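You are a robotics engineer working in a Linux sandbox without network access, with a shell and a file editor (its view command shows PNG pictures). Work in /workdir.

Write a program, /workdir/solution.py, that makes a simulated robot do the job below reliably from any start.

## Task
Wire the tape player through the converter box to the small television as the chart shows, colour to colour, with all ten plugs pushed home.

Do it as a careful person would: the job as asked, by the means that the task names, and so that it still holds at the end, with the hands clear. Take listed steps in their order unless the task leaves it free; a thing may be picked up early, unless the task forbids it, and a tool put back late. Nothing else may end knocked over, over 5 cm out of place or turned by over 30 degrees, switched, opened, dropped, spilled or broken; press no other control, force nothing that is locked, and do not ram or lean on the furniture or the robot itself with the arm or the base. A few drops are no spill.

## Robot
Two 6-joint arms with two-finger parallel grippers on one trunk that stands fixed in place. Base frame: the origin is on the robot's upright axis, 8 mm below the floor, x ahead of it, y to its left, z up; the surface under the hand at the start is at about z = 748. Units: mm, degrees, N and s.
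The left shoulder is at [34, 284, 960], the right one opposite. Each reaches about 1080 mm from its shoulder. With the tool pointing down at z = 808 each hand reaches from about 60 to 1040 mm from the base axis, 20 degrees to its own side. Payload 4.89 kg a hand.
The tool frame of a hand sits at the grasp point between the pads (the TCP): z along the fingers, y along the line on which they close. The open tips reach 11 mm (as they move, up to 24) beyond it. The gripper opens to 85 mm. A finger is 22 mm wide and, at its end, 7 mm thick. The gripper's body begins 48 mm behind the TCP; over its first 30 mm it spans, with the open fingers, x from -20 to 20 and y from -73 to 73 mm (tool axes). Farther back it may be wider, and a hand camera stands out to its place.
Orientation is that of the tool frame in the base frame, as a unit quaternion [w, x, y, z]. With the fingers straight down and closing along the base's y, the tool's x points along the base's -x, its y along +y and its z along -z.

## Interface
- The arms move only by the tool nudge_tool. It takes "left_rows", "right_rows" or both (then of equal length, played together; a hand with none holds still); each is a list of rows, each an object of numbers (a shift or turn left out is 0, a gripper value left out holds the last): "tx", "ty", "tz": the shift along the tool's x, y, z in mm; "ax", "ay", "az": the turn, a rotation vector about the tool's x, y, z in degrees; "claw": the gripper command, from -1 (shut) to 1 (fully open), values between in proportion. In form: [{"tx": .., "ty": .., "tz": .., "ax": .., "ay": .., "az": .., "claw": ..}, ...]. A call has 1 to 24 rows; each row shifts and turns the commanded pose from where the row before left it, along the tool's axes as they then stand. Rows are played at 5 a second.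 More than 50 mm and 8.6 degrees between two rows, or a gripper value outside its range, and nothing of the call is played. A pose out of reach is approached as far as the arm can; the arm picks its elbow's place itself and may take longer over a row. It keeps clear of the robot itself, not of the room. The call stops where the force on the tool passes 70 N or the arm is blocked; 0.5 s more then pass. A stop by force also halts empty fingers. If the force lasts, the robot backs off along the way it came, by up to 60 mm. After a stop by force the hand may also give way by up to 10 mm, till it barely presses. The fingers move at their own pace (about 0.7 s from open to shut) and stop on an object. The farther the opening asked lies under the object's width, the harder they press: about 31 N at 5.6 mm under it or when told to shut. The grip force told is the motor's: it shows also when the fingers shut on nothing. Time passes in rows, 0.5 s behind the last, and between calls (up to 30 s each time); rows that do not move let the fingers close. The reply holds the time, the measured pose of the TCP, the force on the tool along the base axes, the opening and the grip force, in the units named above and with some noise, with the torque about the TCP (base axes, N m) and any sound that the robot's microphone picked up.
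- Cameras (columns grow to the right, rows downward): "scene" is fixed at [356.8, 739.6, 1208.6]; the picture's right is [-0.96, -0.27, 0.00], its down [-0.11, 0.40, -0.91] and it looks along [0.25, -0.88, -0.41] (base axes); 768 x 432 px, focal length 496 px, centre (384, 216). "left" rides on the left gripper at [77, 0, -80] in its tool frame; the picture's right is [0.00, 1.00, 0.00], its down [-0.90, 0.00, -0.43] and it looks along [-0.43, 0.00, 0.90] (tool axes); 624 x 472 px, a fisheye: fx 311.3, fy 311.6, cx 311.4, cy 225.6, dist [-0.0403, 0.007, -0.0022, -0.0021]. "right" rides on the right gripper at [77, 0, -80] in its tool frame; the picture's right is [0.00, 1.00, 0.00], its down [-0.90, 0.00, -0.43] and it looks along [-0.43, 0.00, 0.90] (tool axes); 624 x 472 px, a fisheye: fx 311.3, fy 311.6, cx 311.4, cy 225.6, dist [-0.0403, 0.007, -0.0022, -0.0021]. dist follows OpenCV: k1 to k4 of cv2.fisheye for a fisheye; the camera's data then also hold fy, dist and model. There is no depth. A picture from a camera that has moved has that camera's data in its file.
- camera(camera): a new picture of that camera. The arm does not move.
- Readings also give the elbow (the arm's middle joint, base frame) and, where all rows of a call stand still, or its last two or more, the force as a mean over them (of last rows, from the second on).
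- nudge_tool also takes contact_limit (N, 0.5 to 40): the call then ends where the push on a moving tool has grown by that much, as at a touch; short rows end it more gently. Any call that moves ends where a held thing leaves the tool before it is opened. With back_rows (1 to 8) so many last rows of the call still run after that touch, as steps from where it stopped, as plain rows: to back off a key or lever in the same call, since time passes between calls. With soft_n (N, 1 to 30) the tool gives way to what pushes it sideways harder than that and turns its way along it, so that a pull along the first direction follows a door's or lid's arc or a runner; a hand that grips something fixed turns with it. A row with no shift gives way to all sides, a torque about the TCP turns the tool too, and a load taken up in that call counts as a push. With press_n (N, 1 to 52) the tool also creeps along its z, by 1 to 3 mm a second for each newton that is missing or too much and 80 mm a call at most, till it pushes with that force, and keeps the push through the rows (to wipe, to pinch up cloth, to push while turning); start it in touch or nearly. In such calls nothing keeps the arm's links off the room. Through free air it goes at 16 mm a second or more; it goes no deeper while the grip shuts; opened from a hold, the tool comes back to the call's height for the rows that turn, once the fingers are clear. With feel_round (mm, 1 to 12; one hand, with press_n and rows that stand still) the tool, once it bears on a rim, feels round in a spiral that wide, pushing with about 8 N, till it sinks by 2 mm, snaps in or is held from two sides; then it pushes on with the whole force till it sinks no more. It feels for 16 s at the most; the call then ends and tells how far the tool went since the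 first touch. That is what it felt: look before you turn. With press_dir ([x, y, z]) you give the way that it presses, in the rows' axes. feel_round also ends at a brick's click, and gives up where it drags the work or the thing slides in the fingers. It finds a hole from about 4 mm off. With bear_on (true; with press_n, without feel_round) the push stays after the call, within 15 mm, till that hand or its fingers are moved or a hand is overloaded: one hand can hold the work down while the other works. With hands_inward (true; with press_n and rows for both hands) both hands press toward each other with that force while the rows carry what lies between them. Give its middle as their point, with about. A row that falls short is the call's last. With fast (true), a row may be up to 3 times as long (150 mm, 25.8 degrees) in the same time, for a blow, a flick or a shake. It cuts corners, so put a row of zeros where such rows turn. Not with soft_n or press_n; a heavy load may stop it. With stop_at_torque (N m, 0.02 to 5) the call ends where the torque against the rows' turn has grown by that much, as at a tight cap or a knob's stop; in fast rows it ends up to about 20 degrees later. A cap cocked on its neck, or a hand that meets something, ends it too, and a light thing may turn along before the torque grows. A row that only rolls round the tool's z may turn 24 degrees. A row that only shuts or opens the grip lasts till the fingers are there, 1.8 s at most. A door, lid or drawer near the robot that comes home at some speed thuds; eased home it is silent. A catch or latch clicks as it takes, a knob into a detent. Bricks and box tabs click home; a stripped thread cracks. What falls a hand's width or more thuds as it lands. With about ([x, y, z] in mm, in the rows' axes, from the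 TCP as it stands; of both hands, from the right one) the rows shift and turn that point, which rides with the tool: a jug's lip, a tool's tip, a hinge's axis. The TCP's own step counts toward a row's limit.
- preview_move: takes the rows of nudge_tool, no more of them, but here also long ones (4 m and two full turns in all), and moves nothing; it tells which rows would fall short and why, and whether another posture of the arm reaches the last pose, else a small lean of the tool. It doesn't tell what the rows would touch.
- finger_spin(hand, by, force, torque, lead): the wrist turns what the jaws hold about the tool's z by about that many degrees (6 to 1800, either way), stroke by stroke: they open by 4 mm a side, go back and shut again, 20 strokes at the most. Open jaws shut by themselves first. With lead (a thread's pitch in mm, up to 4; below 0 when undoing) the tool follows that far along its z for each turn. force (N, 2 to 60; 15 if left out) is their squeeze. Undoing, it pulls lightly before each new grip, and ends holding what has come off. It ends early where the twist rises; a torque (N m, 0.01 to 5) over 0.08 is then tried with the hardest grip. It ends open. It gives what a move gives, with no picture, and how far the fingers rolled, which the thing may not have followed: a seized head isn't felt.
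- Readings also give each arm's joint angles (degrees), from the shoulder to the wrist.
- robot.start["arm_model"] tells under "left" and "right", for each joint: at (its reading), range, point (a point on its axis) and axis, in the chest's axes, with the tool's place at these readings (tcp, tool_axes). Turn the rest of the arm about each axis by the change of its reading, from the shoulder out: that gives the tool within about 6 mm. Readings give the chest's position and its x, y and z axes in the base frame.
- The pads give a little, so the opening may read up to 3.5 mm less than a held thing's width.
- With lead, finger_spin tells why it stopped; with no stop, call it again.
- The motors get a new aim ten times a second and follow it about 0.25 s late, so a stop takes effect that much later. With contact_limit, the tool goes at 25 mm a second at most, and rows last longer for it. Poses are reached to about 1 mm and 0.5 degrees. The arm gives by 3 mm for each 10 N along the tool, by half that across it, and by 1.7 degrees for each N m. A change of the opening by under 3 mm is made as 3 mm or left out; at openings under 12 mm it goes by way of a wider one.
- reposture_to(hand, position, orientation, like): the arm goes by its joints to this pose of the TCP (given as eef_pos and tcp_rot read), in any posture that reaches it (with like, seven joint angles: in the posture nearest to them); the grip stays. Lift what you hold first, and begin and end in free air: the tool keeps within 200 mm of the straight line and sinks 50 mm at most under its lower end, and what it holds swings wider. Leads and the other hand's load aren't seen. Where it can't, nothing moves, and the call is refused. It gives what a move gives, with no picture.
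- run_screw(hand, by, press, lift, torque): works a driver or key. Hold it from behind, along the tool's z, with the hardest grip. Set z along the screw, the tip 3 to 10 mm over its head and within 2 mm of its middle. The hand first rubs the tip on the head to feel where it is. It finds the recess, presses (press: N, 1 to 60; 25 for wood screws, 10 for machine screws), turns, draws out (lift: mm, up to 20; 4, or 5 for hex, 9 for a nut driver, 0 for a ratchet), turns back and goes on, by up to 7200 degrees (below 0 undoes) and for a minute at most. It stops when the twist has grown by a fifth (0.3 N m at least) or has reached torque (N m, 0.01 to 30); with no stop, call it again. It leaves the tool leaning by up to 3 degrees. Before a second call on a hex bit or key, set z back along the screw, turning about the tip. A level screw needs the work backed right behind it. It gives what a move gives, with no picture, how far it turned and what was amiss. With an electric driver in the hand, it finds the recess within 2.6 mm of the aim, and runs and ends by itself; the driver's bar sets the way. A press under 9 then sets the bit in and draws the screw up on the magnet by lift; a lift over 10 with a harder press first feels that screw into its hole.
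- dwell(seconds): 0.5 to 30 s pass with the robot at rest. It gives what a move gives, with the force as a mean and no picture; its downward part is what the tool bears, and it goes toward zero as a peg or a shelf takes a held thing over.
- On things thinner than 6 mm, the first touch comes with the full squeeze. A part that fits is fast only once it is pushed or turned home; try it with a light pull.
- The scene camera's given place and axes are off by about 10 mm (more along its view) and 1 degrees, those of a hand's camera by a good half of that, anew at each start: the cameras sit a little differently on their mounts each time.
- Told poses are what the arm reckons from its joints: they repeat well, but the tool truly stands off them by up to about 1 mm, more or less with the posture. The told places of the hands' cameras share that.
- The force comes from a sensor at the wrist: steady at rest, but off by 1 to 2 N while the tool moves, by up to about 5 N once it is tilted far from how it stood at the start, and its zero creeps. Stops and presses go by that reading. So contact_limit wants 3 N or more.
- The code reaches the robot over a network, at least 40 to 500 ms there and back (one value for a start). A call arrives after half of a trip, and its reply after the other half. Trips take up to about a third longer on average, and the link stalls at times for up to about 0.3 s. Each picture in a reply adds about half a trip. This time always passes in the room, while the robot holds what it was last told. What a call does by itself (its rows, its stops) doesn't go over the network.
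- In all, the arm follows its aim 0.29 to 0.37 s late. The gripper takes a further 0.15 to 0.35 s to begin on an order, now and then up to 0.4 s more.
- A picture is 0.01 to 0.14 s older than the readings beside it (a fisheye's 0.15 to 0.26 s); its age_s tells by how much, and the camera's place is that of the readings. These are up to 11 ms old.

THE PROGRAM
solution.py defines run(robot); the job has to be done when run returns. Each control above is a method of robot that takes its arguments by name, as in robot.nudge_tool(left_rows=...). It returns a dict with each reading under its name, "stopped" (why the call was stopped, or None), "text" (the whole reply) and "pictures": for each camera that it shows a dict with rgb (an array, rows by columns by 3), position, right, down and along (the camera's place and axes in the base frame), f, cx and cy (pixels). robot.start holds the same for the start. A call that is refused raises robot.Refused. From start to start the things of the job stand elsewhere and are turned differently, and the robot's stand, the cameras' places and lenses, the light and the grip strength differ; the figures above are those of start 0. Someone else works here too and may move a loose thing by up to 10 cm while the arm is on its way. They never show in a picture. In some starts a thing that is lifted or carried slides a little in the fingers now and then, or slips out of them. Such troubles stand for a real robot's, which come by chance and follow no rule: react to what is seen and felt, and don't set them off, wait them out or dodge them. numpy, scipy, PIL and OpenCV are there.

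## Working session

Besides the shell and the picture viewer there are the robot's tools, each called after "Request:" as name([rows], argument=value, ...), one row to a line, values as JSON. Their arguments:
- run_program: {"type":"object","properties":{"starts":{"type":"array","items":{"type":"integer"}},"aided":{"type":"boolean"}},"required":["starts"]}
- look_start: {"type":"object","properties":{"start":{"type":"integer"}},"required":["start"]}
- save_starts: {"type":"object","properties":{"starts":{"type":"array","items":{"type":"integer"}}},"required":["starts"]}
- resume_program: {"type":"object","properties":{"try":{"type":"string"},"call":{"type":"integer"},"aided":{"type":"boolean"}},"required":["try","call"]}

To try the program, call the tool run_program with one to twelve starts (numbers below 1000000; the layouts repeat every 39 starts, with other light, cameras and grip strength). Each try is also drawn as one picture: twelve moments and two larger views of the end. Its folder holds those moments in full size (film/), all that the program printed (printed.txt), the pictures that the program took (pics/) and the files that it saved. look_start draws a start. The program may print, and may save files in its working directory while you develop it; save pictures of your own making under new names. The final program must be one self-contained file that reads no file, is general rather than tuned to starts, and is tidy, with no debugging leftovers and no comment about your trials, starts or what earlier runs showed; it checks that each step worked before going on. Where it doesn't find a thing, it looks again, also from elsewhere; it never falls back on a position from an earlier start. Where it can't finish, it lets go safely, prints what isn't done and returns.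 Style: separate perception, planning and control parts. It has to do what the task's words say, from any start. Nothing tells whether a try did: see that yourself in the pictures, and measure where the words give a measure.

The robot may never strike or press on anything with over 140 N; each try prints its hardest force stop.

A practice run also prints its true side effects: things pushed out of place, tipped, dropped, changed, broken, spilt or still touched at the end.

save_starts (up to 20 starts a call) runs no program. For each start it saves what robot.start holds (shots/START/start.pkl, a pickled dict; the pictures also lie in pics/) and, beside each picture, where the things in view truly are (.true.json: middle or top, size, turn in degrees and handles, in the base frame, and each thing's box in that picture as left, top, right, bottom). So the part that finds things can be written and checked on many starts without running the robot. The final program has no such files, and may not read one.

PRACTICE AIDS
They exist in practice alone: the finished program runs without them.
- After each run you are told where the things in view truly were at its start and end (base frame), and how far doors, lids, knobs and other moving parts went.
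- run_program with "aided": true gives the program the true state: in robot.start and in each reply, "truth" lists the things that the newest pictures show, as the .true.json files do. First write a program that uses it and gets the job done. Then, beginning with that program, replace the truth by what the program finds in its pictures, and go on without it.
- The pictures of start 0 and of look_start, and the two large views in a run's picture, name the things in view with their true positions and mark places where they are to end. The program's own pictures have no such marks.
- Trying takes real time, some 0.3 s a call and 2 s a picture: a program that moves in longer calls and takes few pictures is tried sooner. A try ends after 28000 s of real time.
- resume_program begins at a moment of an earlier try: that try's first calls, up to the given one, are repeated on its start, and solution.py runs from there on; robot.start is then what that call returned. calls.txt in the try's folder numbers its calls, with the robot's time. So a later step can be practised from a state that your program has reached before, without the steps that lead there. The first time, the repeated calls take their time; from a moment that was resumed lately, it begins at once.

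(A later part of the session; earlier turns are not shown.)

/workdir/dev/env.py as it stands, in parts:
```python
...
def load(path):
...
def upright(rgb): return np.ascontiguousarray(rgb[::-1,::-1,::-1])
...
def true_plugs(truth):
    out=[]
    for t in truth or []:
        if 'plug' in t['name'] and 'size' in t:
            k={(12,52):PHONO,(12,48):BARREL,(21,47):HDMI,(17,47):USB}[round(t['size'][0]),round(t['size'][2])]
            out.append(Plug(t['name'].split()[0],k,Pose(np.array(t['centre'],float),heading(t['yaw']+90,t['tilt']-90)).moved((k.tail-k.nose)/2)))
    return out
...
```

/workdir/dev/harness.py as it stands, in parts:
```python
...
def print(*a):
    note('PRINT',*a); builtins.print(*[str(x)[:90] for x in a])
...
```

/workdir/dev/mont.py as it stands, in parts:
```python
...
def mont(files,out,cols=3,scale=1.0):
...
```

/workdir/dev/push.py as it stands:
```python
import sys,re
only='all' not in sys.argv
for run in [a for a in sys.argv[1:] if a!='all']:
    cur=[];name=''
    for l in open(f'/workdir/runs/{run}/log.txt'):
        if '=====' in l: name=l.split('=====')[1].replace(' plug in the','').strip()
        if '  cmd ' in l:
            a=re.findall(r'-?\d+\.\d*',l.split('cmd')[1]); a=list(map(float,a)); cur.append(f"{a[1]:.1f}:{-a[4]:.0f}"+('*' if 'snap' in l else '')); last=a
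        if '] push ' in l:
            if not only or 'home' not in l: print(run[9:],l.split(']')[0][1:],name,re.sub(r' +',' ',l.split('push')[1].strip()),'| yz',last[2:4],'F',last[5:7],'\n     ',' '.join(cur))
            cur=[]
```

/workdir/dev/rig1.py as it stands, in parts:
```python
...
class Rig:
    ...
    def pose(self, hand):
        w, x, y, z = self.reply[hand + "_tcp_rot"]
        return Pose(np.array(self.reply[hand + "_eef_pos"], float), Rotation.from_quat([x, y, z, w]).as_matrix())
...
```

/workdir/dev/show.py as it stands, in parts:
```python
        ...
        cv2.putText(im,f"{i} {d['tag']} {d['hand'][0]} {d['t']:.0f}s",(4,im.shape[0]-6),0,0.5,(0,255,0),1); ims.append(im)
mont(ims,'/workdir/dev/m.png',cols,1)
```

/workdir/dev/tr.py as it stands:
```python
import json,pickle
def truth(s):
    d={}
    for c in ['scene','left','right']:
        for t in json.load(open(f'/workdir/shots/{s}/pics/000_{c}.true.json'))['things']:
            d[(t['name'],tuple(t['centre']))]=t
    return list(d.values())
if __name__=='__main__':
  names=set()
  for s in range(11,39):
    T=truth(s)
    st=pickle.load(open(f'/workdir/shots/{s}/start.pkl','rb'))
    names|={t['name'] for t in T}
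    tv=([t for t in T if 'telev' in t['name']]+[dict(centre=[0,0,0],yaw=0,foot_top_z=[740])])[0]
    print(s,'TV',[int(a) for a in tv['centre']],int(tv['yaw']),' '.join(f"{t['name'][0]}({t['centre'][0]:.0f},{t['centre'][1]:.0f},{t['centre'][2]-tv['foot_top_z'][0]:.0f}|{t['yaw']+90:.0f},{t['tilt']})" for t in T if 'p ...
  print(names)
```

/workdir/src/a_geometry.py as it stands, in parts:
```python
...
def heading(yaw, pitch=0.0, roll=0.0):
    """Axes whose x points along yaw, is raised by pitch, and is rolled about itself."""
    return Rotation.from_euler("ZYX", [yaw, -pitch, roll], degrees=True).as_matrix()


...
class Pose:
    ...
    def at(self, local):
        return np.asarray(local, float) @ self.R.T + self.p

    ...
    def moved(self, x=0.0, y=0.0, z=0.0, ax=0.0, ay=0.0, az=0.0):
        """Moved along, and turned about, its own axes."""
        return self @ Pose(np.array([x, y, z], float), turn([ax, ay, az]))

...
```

View /workdir/runs/007_start3/film.png

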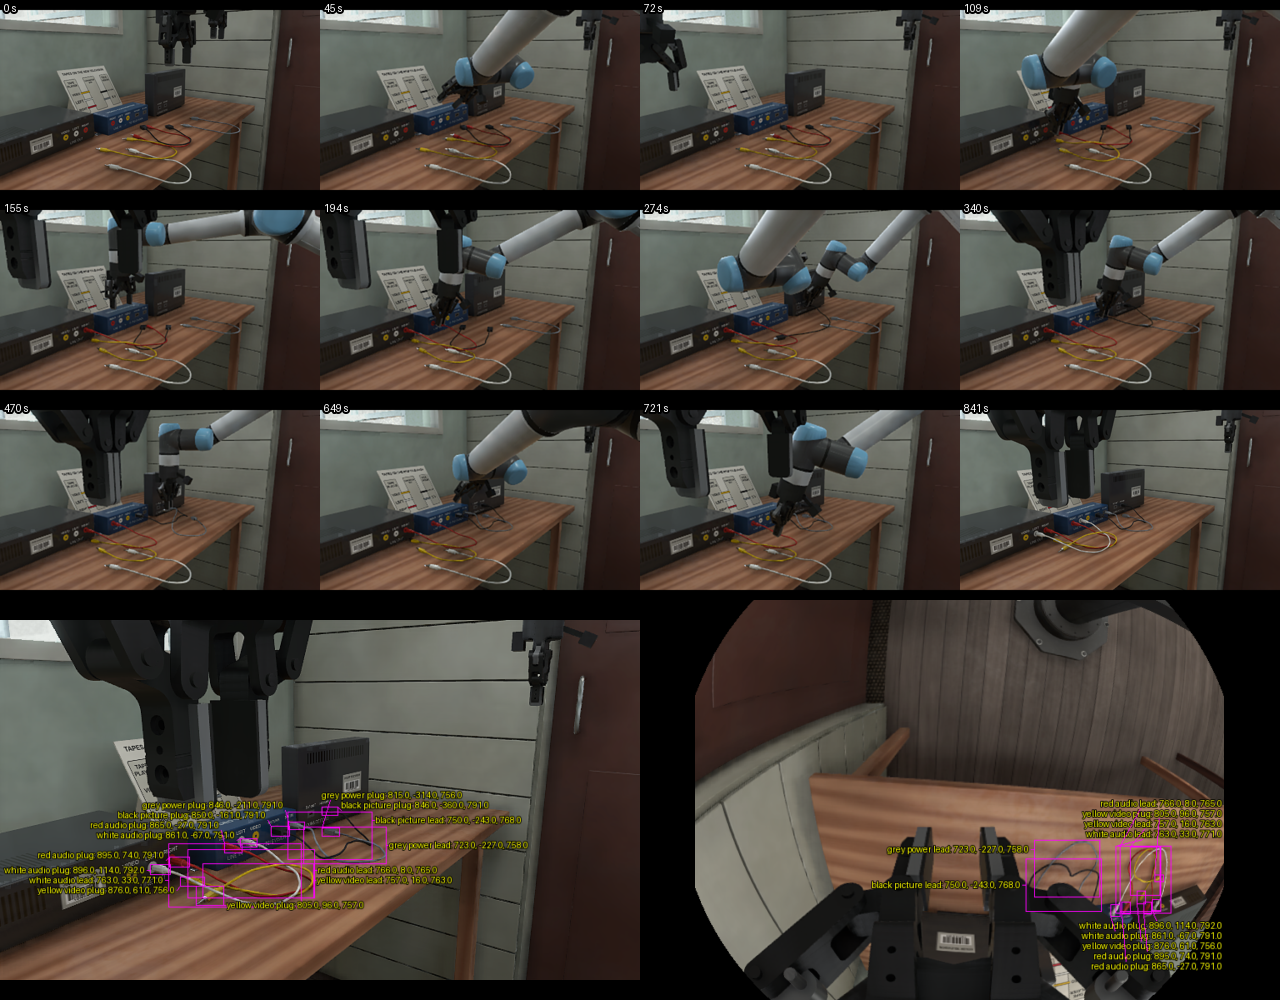

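```bash
cd /workdir && ls shots | wc -l; ls shots/3 shots/3/pics; ls dev; cat dev/t11.py; python - <<'E'
import json,glob
for f in sorted(glob.glob('/workdir/shots/3/pics/*scene*.true.json')):
    for t in json.load(open(f)) if isinstance(json.load(open(f)),list) else json.load(open(f))['things']:
        print(t)
E
```

```text
39
shots/3:
pics
start.pkl

shots/3/pics:
000_left.json
000_left.png
000_left.true.json
000_right.json
000_right.png
000_right.true.json
000_scene.json
000_scene.png
000_scene.true.json
c1.py
c2.py
c3.py
c4.py
cal4.pkl
cal5.pkl
data.py
ed.py
env.py
harness.py
known.py
lg
lib0.py
load.py
m.png
m1.py
m2.png
mont.py
phys.py
push.py
rig1.py
show.py
t1.py
t10.py
t11.py
t2.py
t3.py
t4.py
t5.py
t6.py
t7.py
t8.py
t9.py
tr.py
trio.py
x_brace.py
exec(open('dev/env.py').read())
from tr import truth
for s in range(39):
    tv=[t for t in truth(s) if 'telev' in t['name']]
    if not tv: continue
    tv=tv[0];Z=tv['foot_top_z'][0]
    T=Pose(np.array([*tv['centre'][:2],Z+42]),heading(tv['yaw']+90)).moved(-70)
    desk=Desk({TELEVISION:T,CONVERTER:T.moved(y=355),PLAYER:T.moved(y=535)});line=f'{s} {T.p.round()}'
    for so,h in ((SOCKETS[3],'right'),(SOCKETS[5],'right'),(SOCKETS[0],'left')):
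        m=desk.mouth(so);p=Plug(so.colour,so.kind,m.moved(-120,0,-36));t0=time.time()
        g=plan_grasp(h,desk,p,so,np.zeros((0,3)))
        if g is None: line+=' NOGRASP';continue
        held=as_held(p,g.tool);b=plan_brace(OTHER[h],desk,so,[tool_at(m,held,d) for d in(-20,9)])
        line+=' | tilt %.0f '%np.degrees(np.arccos(-g.tool.R[2,2]))+('NOBRACE' if b is None else 'y %.0f tilt %.0f spare %.0f'%(desk.faces[so.device].local(b.at([0,0,24]))[1],np.degrees(np.arccos(-b.R[2,2])),spare_reach(OTHER[h],b)))
    print(line)
{'name': 'white audio lead', 'centre': [591.0, 110.0, 750.0], 'corners': [[681.0, 170.0, 756.0], [522.0, 137.0, 744.0], [531.0, 73.0, 746.0], [698.0, 66.0, 756.0]], 'top_z': 756.0, 'box': [291, 340, 459, 418]}
{'name': 'white audio plug', 'centre': [705.0, 174.0, 756.0], 'size': [12.0, 12.0, 52.0], 'yaw': -81.0, 'tilt': 90, 'foot_top_z': [749.0, 762.0], 'box': [251, 370, 293, 384]}
{'name': 'white audio plug', 'centre': [722.0, 66.0, 756.0], 'size': [12.0, 12.0, 52.0], 'yaw': -90.0, 'tilt': 90, 'foot_top_z': [748.0, 763.0], 'box': [300, 332, 334, 345]}
{'name': 'yellow video lead', 'centre': [674.0, 34.0, 754.0], 'corners': [[780.0, 102.0, 756.0], [611.0, 61.0, 756.0], [619.0, -16.0, 752.0], [762.0, -9.0, 757.0]], 'top_z': 757.0, 'box': [264, 310, 425, 359]}
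{'name': 'yellow video plug', 'centre': [803.0, 107.0, 756.0], 'size': [12.0, 12.0, 52.0], 'yaw': -80.0, 'tilt': 90, 'foot_top_z': [749.0, 762.0], 'box': [229, 330, 265, 342]}
{'name': 'yellow video plug', 'centre': [785.0, -3.0, 756.0], 'size': [12.0, 12.0, 52.0], 'yaw': -76.0, 'tilt': 88, 'foot_top_z': [748.0, 764.0], 'box': [293, 306, 328, 315]}
{'name': 'red audio lead', 'centre': [671.0, -82.0, 753.0], 'corners': [[760.0, -35.0, 756.0], [608.0, -38.0, 755.0], [613.0, -117.0, 751.0], [776.0, -143.0, 756.0]], 'top_z': 756.0, 'box': [337, 283, 457, 330]}
{'name': 'red audio plug', 'centre': [784.0, -39.0, 756.0], 'size': [12.0, 12.0, 52.0], 'yaw': -100.0, 'tilt': 90, 'foot_top_z': [749.0, 762.0], 'box': [313, 298, 339, 309]}
{'name': 'red audio plug', 'centre': [800.0, -146.0, 756.0], 'size': [12.0, 12.0, 52.0], 'yaw': -98.0, 'tilt': 90, 'foot_top_z': [749.0, 763.0], 'box': [349, 276, 369, 286]}
{'name': 'black picture lead', 'centre': [672.0, -92.0, 754.0], 'corners': [[641.0, -29.0, 757.0], [597.0, -88.0, 755.0], [707.0, -178.0, 756.0], [793.0, -119.0, 755.0]], 'top_z': 758.0, 'box': [350, 284, 460, 326]}
{'name': 'black picture plug', 'centre': [811.0, -130.0, 755.0], 'size': [21.0, 12.0, 47.0], 'yaw': -121.0, 'tilt': 90, 'foot_top_z': [749.0, 761.0], 'box': [335, 276, 354, 289]}
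{'name': 'black picture plug', 'centre': [727.0, -187.0, 755.0], 'size': [21.0, 12.0, 47.0], 'yaw': -112.0, 'tilt': 90, 'foot_top_z': [749.0, 761.0], 'box': [395, 275, 417, 287]}
{'name': 'grey power lead', 'centre': [561.0, -296.0, 751.0], 'corners': [[655.0, -235.0, 756.0], [506.0, -255.0, 748.0], [499.0, -337.0, 748.0], [663.0, -345.0, 755.0]], 'top_z': 756.0, 'box': [460, 261, 576, 298]}
{'name': 'grey power plug', 'centre': [677.0, -234.0, 756.0], 'size': [12.0, 12.0, 48.0], 'yaw': -86.0, 'tilt': 90, 'foot_top_z': [749.0, 762.0], 'box': [433, 273, 461, 282]}
{'name': 'grey power plug', 'centre': [684.0, -343.0, 755.0], 'size': [17.0, 12.0, 47.0], 'yaw': -86.0, 'tilt': 90, 'foot_top_z': [749.0, 761.0], 'box': [455, 256, 481, 265]}
{'name': 'small television', 'centre': [909.0, -417.0, 848.0], 'size': [290.0, 140.0, 198.0], 'yaw': -94.0, 'tilt': 0, 'foot_top_z': [749.0, 947.0], 'box': [347, 140, 445, 256]}
```

```bash
cd /workdir && cat dev/mont.py dev/tr.py; W=200 dev/lg 007_start3 | sed -n 8,20p; cat > dev/v.py <<'E'
# v.py RUN i j k ... -> dev/m.png
exec(open('/workdir/dev/env.py').read())
D=load('/workdir/runs/'+sys.argv[1])
ims=[]
for i in map(int,sys.argv[2:]):
    im=upright(D[i]['rgb']); cv2.putText(im,f"{i} {D[i]['tag']} {D[i]['t']:.0f}s",(5,20),0,0.6,(0,255,255),1); ims.append(im)
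while len(ims)%3 and len(ims)>3: ims.append(ims[0]*0)
cv2.imwrite('/workdir/dev/m.png',np.vstack([np.hstack(ims[i:i+3]) for i in range(0,len(ims),3)]))
E
python dev/v.py 007_start3 25 28 29 30 32 33
```

```text
import sys,cv2,numpy as np
def mont(files,out,cols=3,scale=1.0):
    ims=[cv2.imread(f) if isinstance(f,str) else f for f in files]
    ims=[cv2.resize(i,None,fx=scale,fy=scale,interpolation=cv2.INTER_AREA if scale<1 else cv2.INTER_CUBIC) for i in ims]
    h=max(i.shape[0] for i in ims);w=max(i.shape[1] for i in ims)
    rows=(len(ims)+cols-1)//cols
    M=np.zeros((rows*h,cols*w,3),np.uint8)
    for k,i in enumerate(ims):
        M[k//cols*h:k//cols*h+i.shape[0],k%cols*w:k%cols*w+i.shape[1]]=i
    cv2.imwrite(out,M)
if __name__=='__main__':
    mont(sys.argv[4:],sys.argv[1],int(sys.argv[2]),float(sys.argv[3]))
import json,pickle
def truth(s):
    d={}
    for c in ['scene','left','right']:
        for t in json.load(open(f'/workdir/shots/{s}/pics/000_{c}.true.json'))['things']:
            d[(t['name'],tuple(t['centre']))]=t
    return list(d.values())
if __name__=='__main__':
  names=set()
  for s in range(11,39):
    T=truth(s)
    st=pickle.load(open(f'/workdir/shots/{s}/start.pkl','rb'))
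    names|={t['name'] for t in T}
    tv=([t for t in T if 'telev' in t['name']]+[dict(centre=[0,0,0],yaw=0,foot_top_z=[740])])[0]
    print(s,'TV',[int(a) for a in tv['centre']],int(tv['yaw']),' '.join(f"{t['name'][0]}({t['centre'][0]:.0f},{t['centre'][1]:.0f},{t['centre'][2]-tv['foot_top_z'][0]:.0f}|{t['yaw']+90:.0f},{t['tilt']})" for t in T if 'plug' in t['name']))
  print(names)
[72s v22] overview 432 ['phono [780 -38 756] y-10 p-0 s0.92 err[-0.4 -0.1 -0.] 0 -0', 'phono [802 -145 756] y-2 p1 s0.86 err[5.5 1. 0.1] 6 1', 'phono [669 -21 756] y1 p0 s0.76 FALSE', 'phono [639 -25 
[72s v22] ===== red plug in the player left
[77s v24] mouth 0.9 [-0.34 -0.16 0.15] 0.1
[86s v28] close ['phono [780 -38 756] y-10 p1 s0.96 err[0.2 -0.1 0.2] 0 1']
[86s v28] grasp 28 snags 0 cost -2.3 None cord 25
[93s v30] gripped 12.3 [0.15 -0.08 0.22] TRUE [-0.2 0.3 -0.2] pitch -1 nose [-0.2 0.1 -0.9]
[105s v32] held 0.93 [-0.17 -0.61 -0.57] [-0. -1.24 0.1] nose [-0.18 -0.56 0.08] TRUE [0.1 0.2 -0.6] pitch -1 nose [0.1 -0.5 -1.2]
[123s v33] push 0 0 home 13.5 TRUE [-0.1 1.3 -0.] pitch -1 nose [-0.1 1.2 -0.4]
[128s v34] overview 92 ['phono [796 -146 756] y-21 p1 s0.85 err[0.6 0.5 0.] 1 1', 'phono [865 73 756] y10 p3 s0.75 WRONG yellowphono err[-10. 5.6 -2.9] 11 11']
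[130s v35] overview -78 ['phono [796 -146 756] y-21 p1 s0.85 err[0.6 0.5 0.] 1 1', 'phono [865 73 756] y10 p3 s0.75 WRONG yellowphono err[-10. 5.6 -2.9] 11 11', 'phono [875 95 756] y16 p1 s0.68 FALSE'
[134s v36] overview 262 ['phono [796 -146 756] y-21 p1 s0.85 err[0.6 0.5 0.] 1 1', 'phono [746 37 756] y12 p-0 s0.79 FALSE', 'phono [887 60 756] y10 p0 s0.79 WRONG yellowphono err[12.2 -6.8 0.1] 11 8'
[138s v37] overview -248 ['phono [796 -146 756] y-21 p1 s0.85 err[0.6 0.5 0.] 1 1', 'phono [746 37 756] y12 p-0 s0.79 FALSE', 'phono [887 60 756] y10 p0 s0.79 WRONG yellowphono err[12.2 -6.8 0.1] 11 8
[143s v38] overview 432 ['phono [796 -146 756] y-21 p1 s0.85 err[0.6 0.5 0.] 1 1', 'phono [746 37 756] y12 p-0 s0.79 FALSE', 'phono [887 60 756] y10 p0 s0.79 WRONG yellowphono err[12.2 -6.8 0.1] 11 8'
```

View /workdir/dev/m.png

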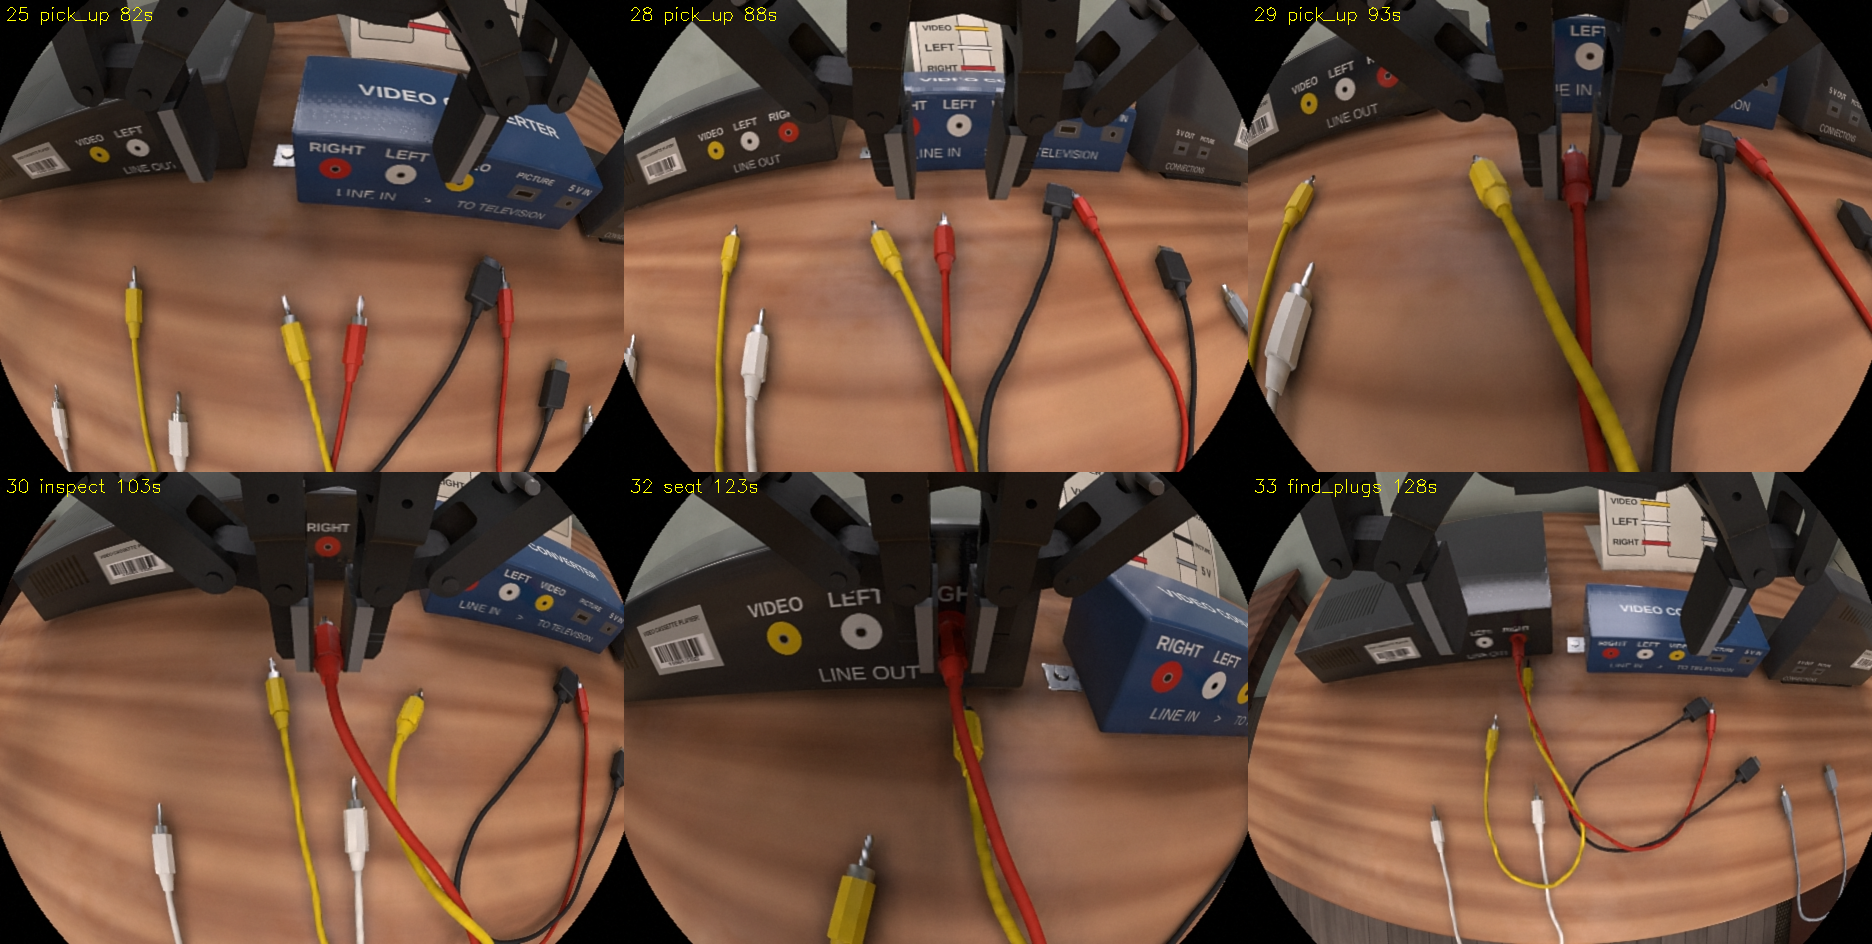

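```bash
cd /workdir && cat > dev/t12.py <<'E'
exec(open('dev/env.py').read())
from tr import truth
C=dict(white=(255,255,255),yellow=(0,220,220),red=(0,0,255),black=(0,0,0),grey=(150,150,150))
ims=[]
for s in range(39):
    T=truth(s); tv=[t for t in T if 'telev' in t['name']]
    if not tv: continue
    tv=tv[0];Z=tv['foot_top_z'][0]
    F=Pose(np.array([*tv['centre'][:2],Z+42]),heading(tv['yaw']+90)).moved(-70)
    im=np.full((190,380,3),(70,110,90),np.uint8); o=F.p+(0,350,0)
    px=lambda p:(int(190-(p[1]-o[1])*0.42),int(28-(p[0]-o[0])*0.42))
    cv2.line(im,px(F.at([0,143,0])),px(F.at([0,-143,0])),(0,0,0),2)
    for y,c in((220,'yellow'),(180,'white'),(140,'red'),(40,'red'),(0,'white'),(-40,'yellow'),(-95,'black'),(-145,'grey')): cv2.circle(im,px(o+(0,y,0)),3,C[c],-1)
    for t in T:
        c=C.get(t['name'].split()[0])
        if 'corners' in t: cv2.polylines(im,[np.array([px(p) for p in t['corners']])],False,c,1,cv2.LINE_AA)
    for p in true_plugs(T):
        cv2.line(im,px(p.pose.at([-22,0,0])),px(p.pose.at([14,0,0])),C[p.colour],4);cv2.line(im,px(p.pose.p),px(p.pose.at([28,0,0])),C[p.colour],1)
        if p.pose.p[2]-Z>9: cv2.putText(im,'%d'%(p.pose.p[2]-Z),px(p.pose.p),0,0.4,(255,255,0))
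    cv2.putText(im,f'{s} x{F.p[0]:.0f} y{o[1]:.0f}',(2,12),0,0.45,(255,255,255)); cv2.rectangle(im,(0,0),(379,189),(0,0,0))
    ims.append(im)
mont(ims,'dev/m.png',5)
E
python dev/t12.py
```

```text
(no output)
```

View /workdir/dev/m.png

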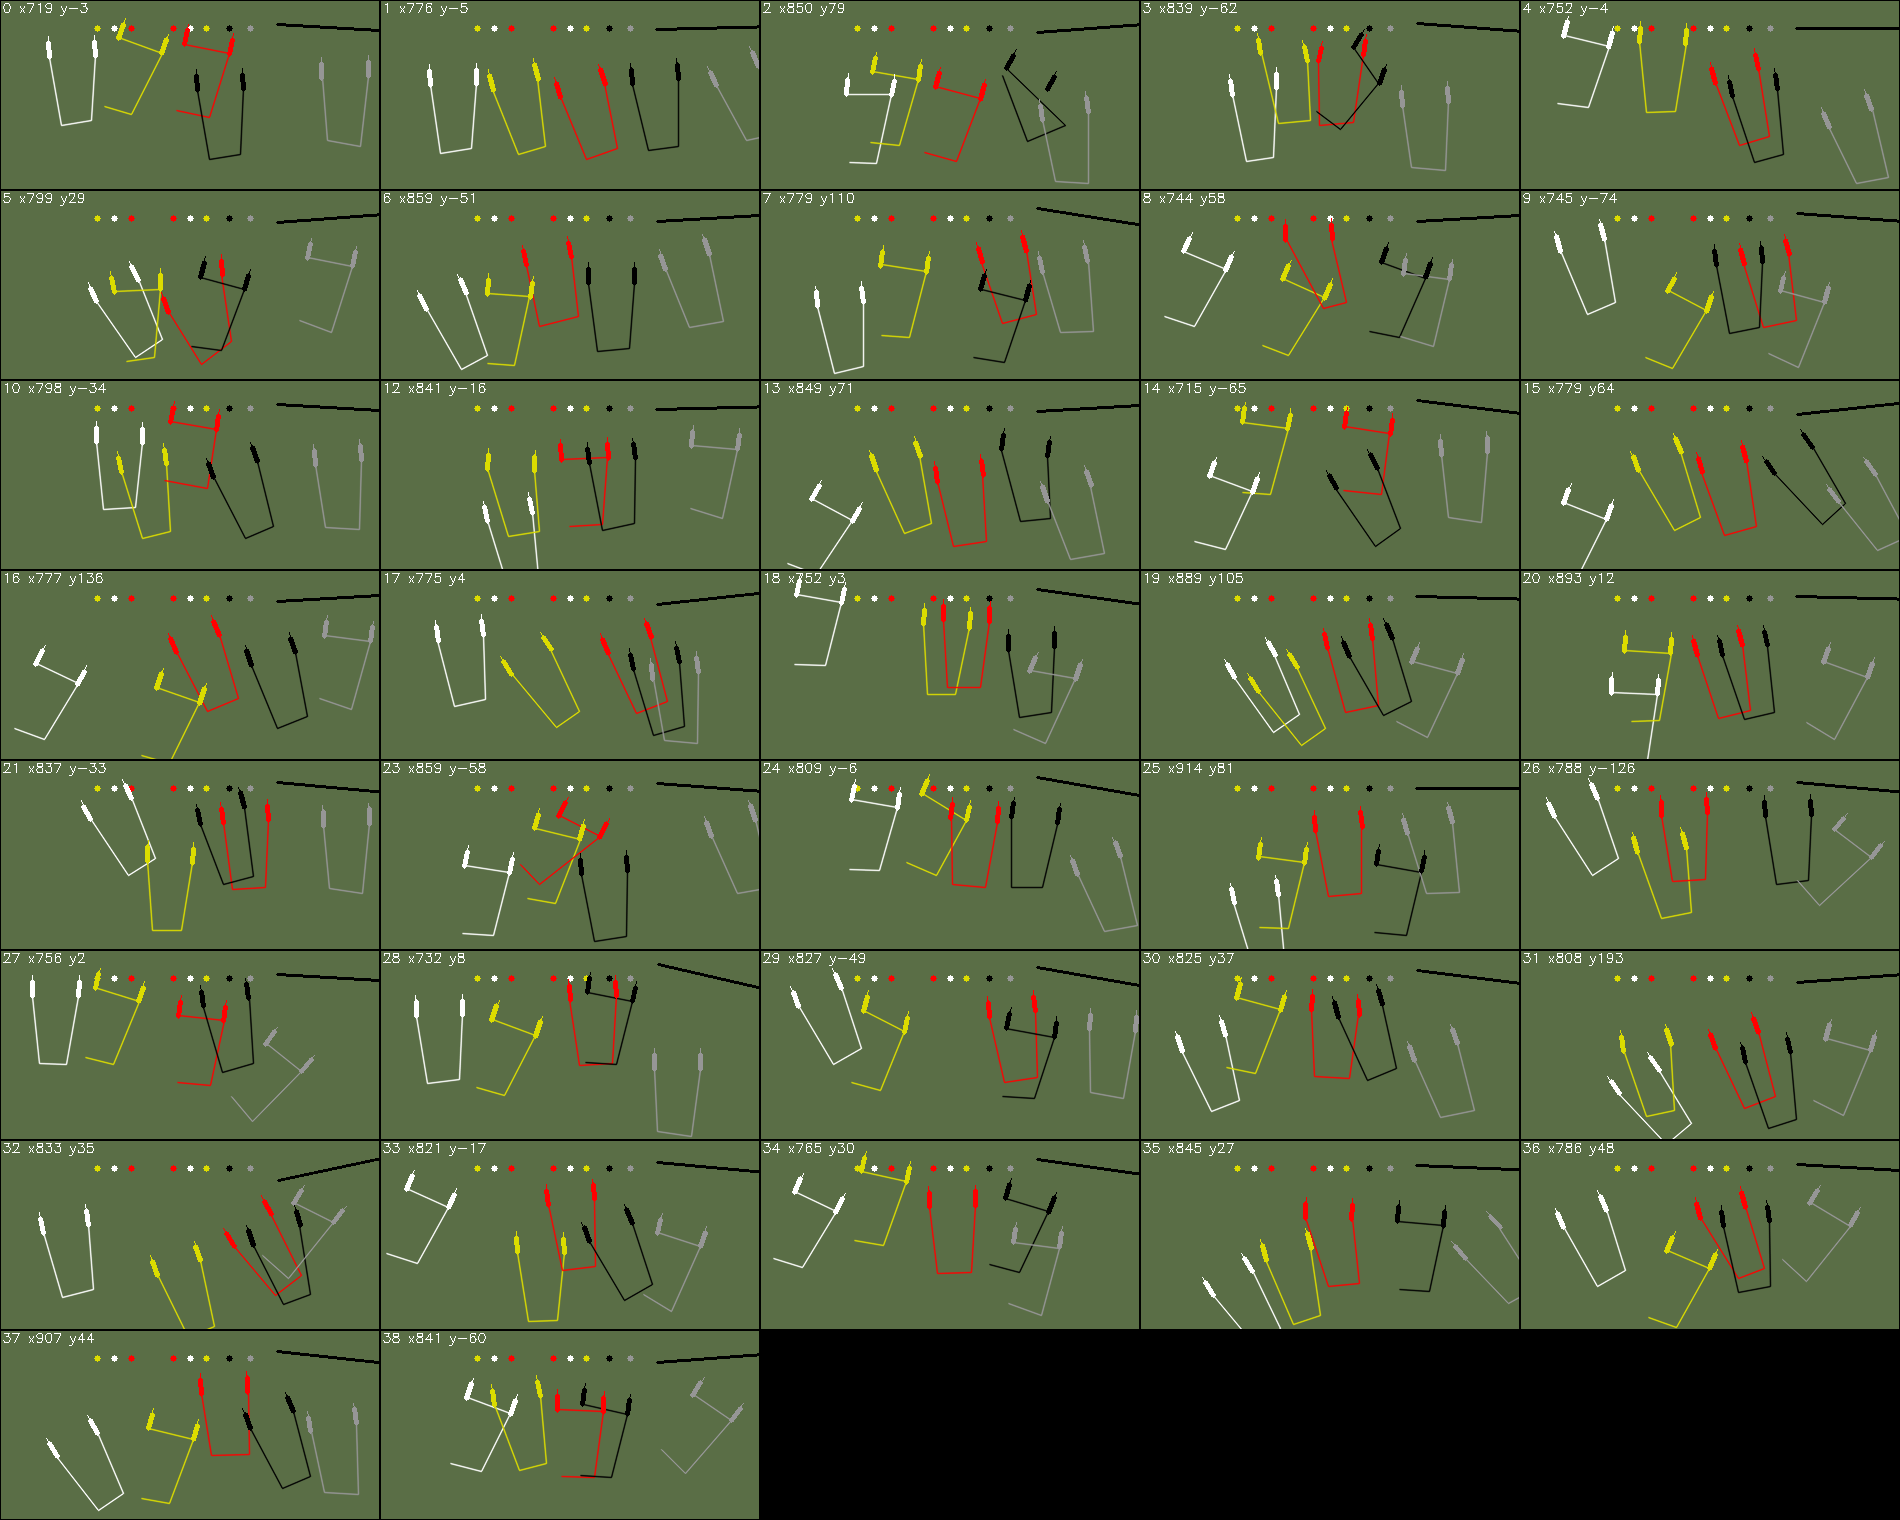

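```bash
cd /workdir && python dev/push.py 007_start0 007_start3 007_start26 all | sed 's/TRUE.*| yz/yz/' | paste - - | sed 's/  */ /g; s/\t//' | cut -c1-230; grep -h "] held" runs/007*/log.txt | awk '{printf "%s ",$4}'
```

```text
0 115s v29 red player left 0 0 home 13.5 yz [-0.5, -0.9] F [0.4, -0.1]  -0.3:0 1.3:0 3.2:4 5.3:5 7.2:8 7.7:10 8.3:12 8.8:14 9.3:17 12.4:14 13.5:14*
0 185s v41 red converter right 0 0 home 13.8 yz [0.2, -1.5] F [-1.7, 1.0]  -0.3:0 0.5:4 3.5:5 4.3:9 6.7:6 7.4:11 7.8:14 8.3:15 8.7:17 9.4:20 10.1:23 13.8:16*
0 259s v53 black television right 0 0 home 11.6 yz [0.3, -0.0] F [-1.7, 1.9]  -0.9:0 1.1:0 3.0:4 3.8:8 5.3:8 5.7:12 6.4:14 9.1:11 9.1:13 11.6:12*
0 328s v65 black converter right 0 0 home 9.3 yz [0.4, -0.1] F [-0.1, 0.6]  -1.2:-0 1.3:2 2.3:7 3.3:10 4.1:11 4.8:14 4.9:17 7.1:16 9.3:14*
0 395s v77 grey converter right 0 0 yielding 13.6 yz [0.3, -1.3] F [-1.7, 5.2]  -1.1:-0 0.9:3 1.9:6 3.1:10 4.1:14 4.3:16 4.5:18 4.7:22 5.2:24 6.7:24 8.1:25 9.3:24 11.6:25 12.9:25 13.6:26
0 458s v89 grey converter right 0 0 home 15.6 yz [0.0, -2.6] F [0.3, 0.1]  -0.6:1 0.5:4 1.6:8 3.2:13 3.7:16 4.0:17 4.6:20 4.9:22 5.3:24 5.9:25 7.7:26 9.1:27 10.5:28 11.5:29 15.6:20*
0 532s v101 grey television right 0 0 home 9.5 yz [0.1, 0.4] F [-2.0, 4.9]  -0.9:0 1.1:2 2.1:7 3.0:12 3.9:12 4.0:15 4.8:20 5.4:22 5.5:25 5.5:28 9.5:23*
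0 700s v135 yellow converter right 0 0 home 14.8 yz [0.3, -0.7] F [-0.4, 3.7]  -0.6:0 1.2:1 3.1:4 4.3:7 7.3:6 8.0:11 8.5:14 9.3:15 9.4:19 10.0:23 10.7:18 14.8:17*
0 908s v180 white converter left 0 0 stuck 13.9 yz [0.8, -1.4] F [7.5, 6.7]  -2.3:3 -0.4:5 1.7:7 3.0:10 3.9:11 8.7:5 10.3:6 11.6:8 13.3:13 13.3:16 13.5:20 13.8:22 13.8:28 13.8:31 13.9:36
3 123s v33 red player left 0 0 home 13.5 yz [-0.6, -0.7] F [1.6, 1.1]  -0.4:0 1.6:1 3.9:4 6.1:4 7.9:7 9.0:12 9.5:14 11.1:12 13.5:12*
3 202s v49 red converter right 0 0 home 13.6 yz [-0.8, -0.3] F [-2.1, 3.5]  -0.2:-0 2.5:1 4.1:2 6.8:2 8.2:5 9.8:8 11.9:7 13.6:8*
3 275s v61 black television right 0 0 home 12.1 yz [0.3, -0.1] F [-0.3, 1.2]  -1.1:0 0.9:2 2.6:5 3.4:10 4.4:12 5.6:14 5.8:17 8.0:14 9.2:15 12.1:11*
3 336s v73 black converter right 0 0 rim -1.1 yz [-0.0, -1.0] F [-1.9, 2.4]  -1.2:1 -1.2:9 -1.1:17
3 349s v74 black converter right 0 1.5 home 6.6 yz [-0.1, 0.1] F [-2.2, 3.6]  -1.1:1 0.5:5 1.5:10 1.6:13 1.7:20 1.8:22 1.8:25 6.6:20*
3 400s v86 grey converter right 0 0 rim -4.8 yz [-0.1, -0.0] F [-1.0, 4.3]  -4.8:13 -4.8:18
3 407s v87 grey converter right 0 1.5 rim -4.8 yz [0.1, -0.5] F [-2.5, 4.3]  -4.9:13 -4.8:18
3 413s v88 grey converter right 0 -1.5 rim -4.8 yz [-0.2, 0.7] F [-1.6, 5.8]  -4.8:12 -4.8:20
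3 419s v89 grey converter right 1.3 0 rim -5.0 yz [0.1, -0.0] F [-2.3, 4.6]  -5.0:13 -5.0:17
3 423s v90 grey converter right -1.3 0 rim -5.0 yz [-0.1, 0.1] F [-0.9, 3.9]  -5.0:15
3 429s v91 grey converter right 0 3 rim -4.4 yz [0.1, -0.0] F [-2.7, 4.8]  -4.7:11 -4.4:18
3 435s v92 grey converter right 0 -3 rim -4.9 yz [-0.2, 0.1] F [-1.7, 3.5]  -4.9:15
3 489s v104 grey converter right 0 0 home 7.2 yz [0.3, 0.3] F [-1.9, 3.2]  -0.6:1 -0.5:8 1.7:5 3.1:11 4.1:13 4.4:16 6.0:14 7.2:14*
3 554s v116 grey television right 0 0 yielding 14.1 yz [0.6, 0.6] F [-0.4, 2.8]  -0.9:0 1.0:2 2.1:6 3.5:10 4.3:11 4.3:15 6.6:14 9.8:9 11.4:8 14.1:7
3 626s v128 grey television right 0 0 yielding 13.5 yz [0.5, 0.7] F [0.8, 3.1]  -1.1:2 1.7:4 1.9:9 3.2:10 4.7:10 6.3:9 8.0:9 9.8:9 11.7:9 11.7:11 13.5:10
3 752s v161 white converter right 0 0 rim -0.2 yz [0.3, 0.0] F [-1.7, 3.4]  -0.4:0 -0.1:7 -0.2:14
3 767s v162 white converter right 0 1.5 home 13.1 yz [-0.2, -0.6] F [-0.4, 2.1]  -0.5:0 2.1:2 3.3:4 5.8:5 7.3:8 7.7:10 8.6:14 9.3:18 9.7:20 13.1:12*
3 822s v174 white player left 0 0 rim -0.5 yz [0.3, -0.3] F [0.9, 3.4]  -0.6:0 -0.4:6 -0.5:14
3 834s v175 white player left 0 1.5 home 12.1 yz [-0.5, -1.1] F [-1.8, -0.6]  -0.2:-1 1.1:2 3.7:2 6.0:3 6.7:9 8.0:8 11.2:8 12.1:10*
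26 106s v29 red player left 0 0 home 13.9 yz [0.1, -1.2] F [2.3, 1.3]  -0.3:-0 2.2:1 3.4:4 4.7:7 7.1:7 8.6:14 9.0:16 9.6:17 11.8:14 13.9:14*
26 166s v41 red converter right 0 0 home 12.6 yz [0.0, -0.1] F [0.5, 1.9]  -0.3:-0 1.7:0 4.0:4 5.9:4 7.5:7 8.4:10 9.4:14 10.7:12 12.6:13*
26 228s v53 black television right 0 0 home 7.9 yz [-0.2, 0.2] F [0.2, 2.9]  -0.9:0 1.5:3 2.6:7 4.4:10 4.9:12 7.9:7*
26 288s v65 black converter right 0 0 home 9.1 yz [0.7, -0.4] F [-0.2, 3.6]  -1.1:-0 1.1:3 2.3:6 3.2:9 4.1:11 5.1:14 5.0:17 9.1:11*
26 354s v78 grey converter right 0 0 home 8.3 yz [0.3, -0.2] F [1.6, 1.9]  0.1:1 1.9:3 3.8:6 5.9:8 6.4:8 8.3:9*
26 424s v90 grey television right 0 0 yielding 13.4 yz [0.6, 0.9] F [2.0, 4.2]  -1.1:0 0.3:3 1.8:8 2.5:13 3.6:14 5.0:16 7.0:14 7.8:14 9.1:15 11.1:14 11.8:15 13.4:15
26 569s v124 yellow converter right 0 0 home 11.9 yz [0.6, -0.3] F [-2.2, 1.5]  -0.4:-0 1.7:1 3.7:3 5.7:4 7.6:7 8.8:11 10.1:9 11.9:10*
26 693s v153 yellow player left 0 0 home 11.5 yz [-0.1, -1.4] F [-0.1, 0.7]  -0.7:0 1.3:3 2.5:6 5.3:5 6.5:10 7.0:12 7.5:15 8.4:17 10.3:17 11.5:17*
26 756s v165 white converter left 0 0 home 11.8 yz [0.3, -0.6] F [1.5, 1.4]  -1.0:0 -0.1:5 3.1:3 5.1:3 7.1:7 8.3:9 10.0:8 11.8:10*
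26 814s v177 white player left 0 0 home 11.9 yz [0.2, 0.3] F [1.9, 2.8]  -0.2:1 1.9:2 3.4:6 5.8:5 7.5:8 8.1:11 8.6:13 9.3:15 11.9:13*
0.96 0.95 0.94 0.98 0.98 0.97 0.97 0.93 0.93 0.96 0.93 0.97 0.96 0.77 0.94 0.96 0.96 0.98 0.96 0.97 0.96 0.88 0.93 0.96 0.97 0.94 0.94 0.96 0.98 0.97 0.97 0.97 0.93 0.96 0.96 0.93 0.92 0.95 0.95 0.85 0.97 0.98 0.98 0.98 0.95 
```

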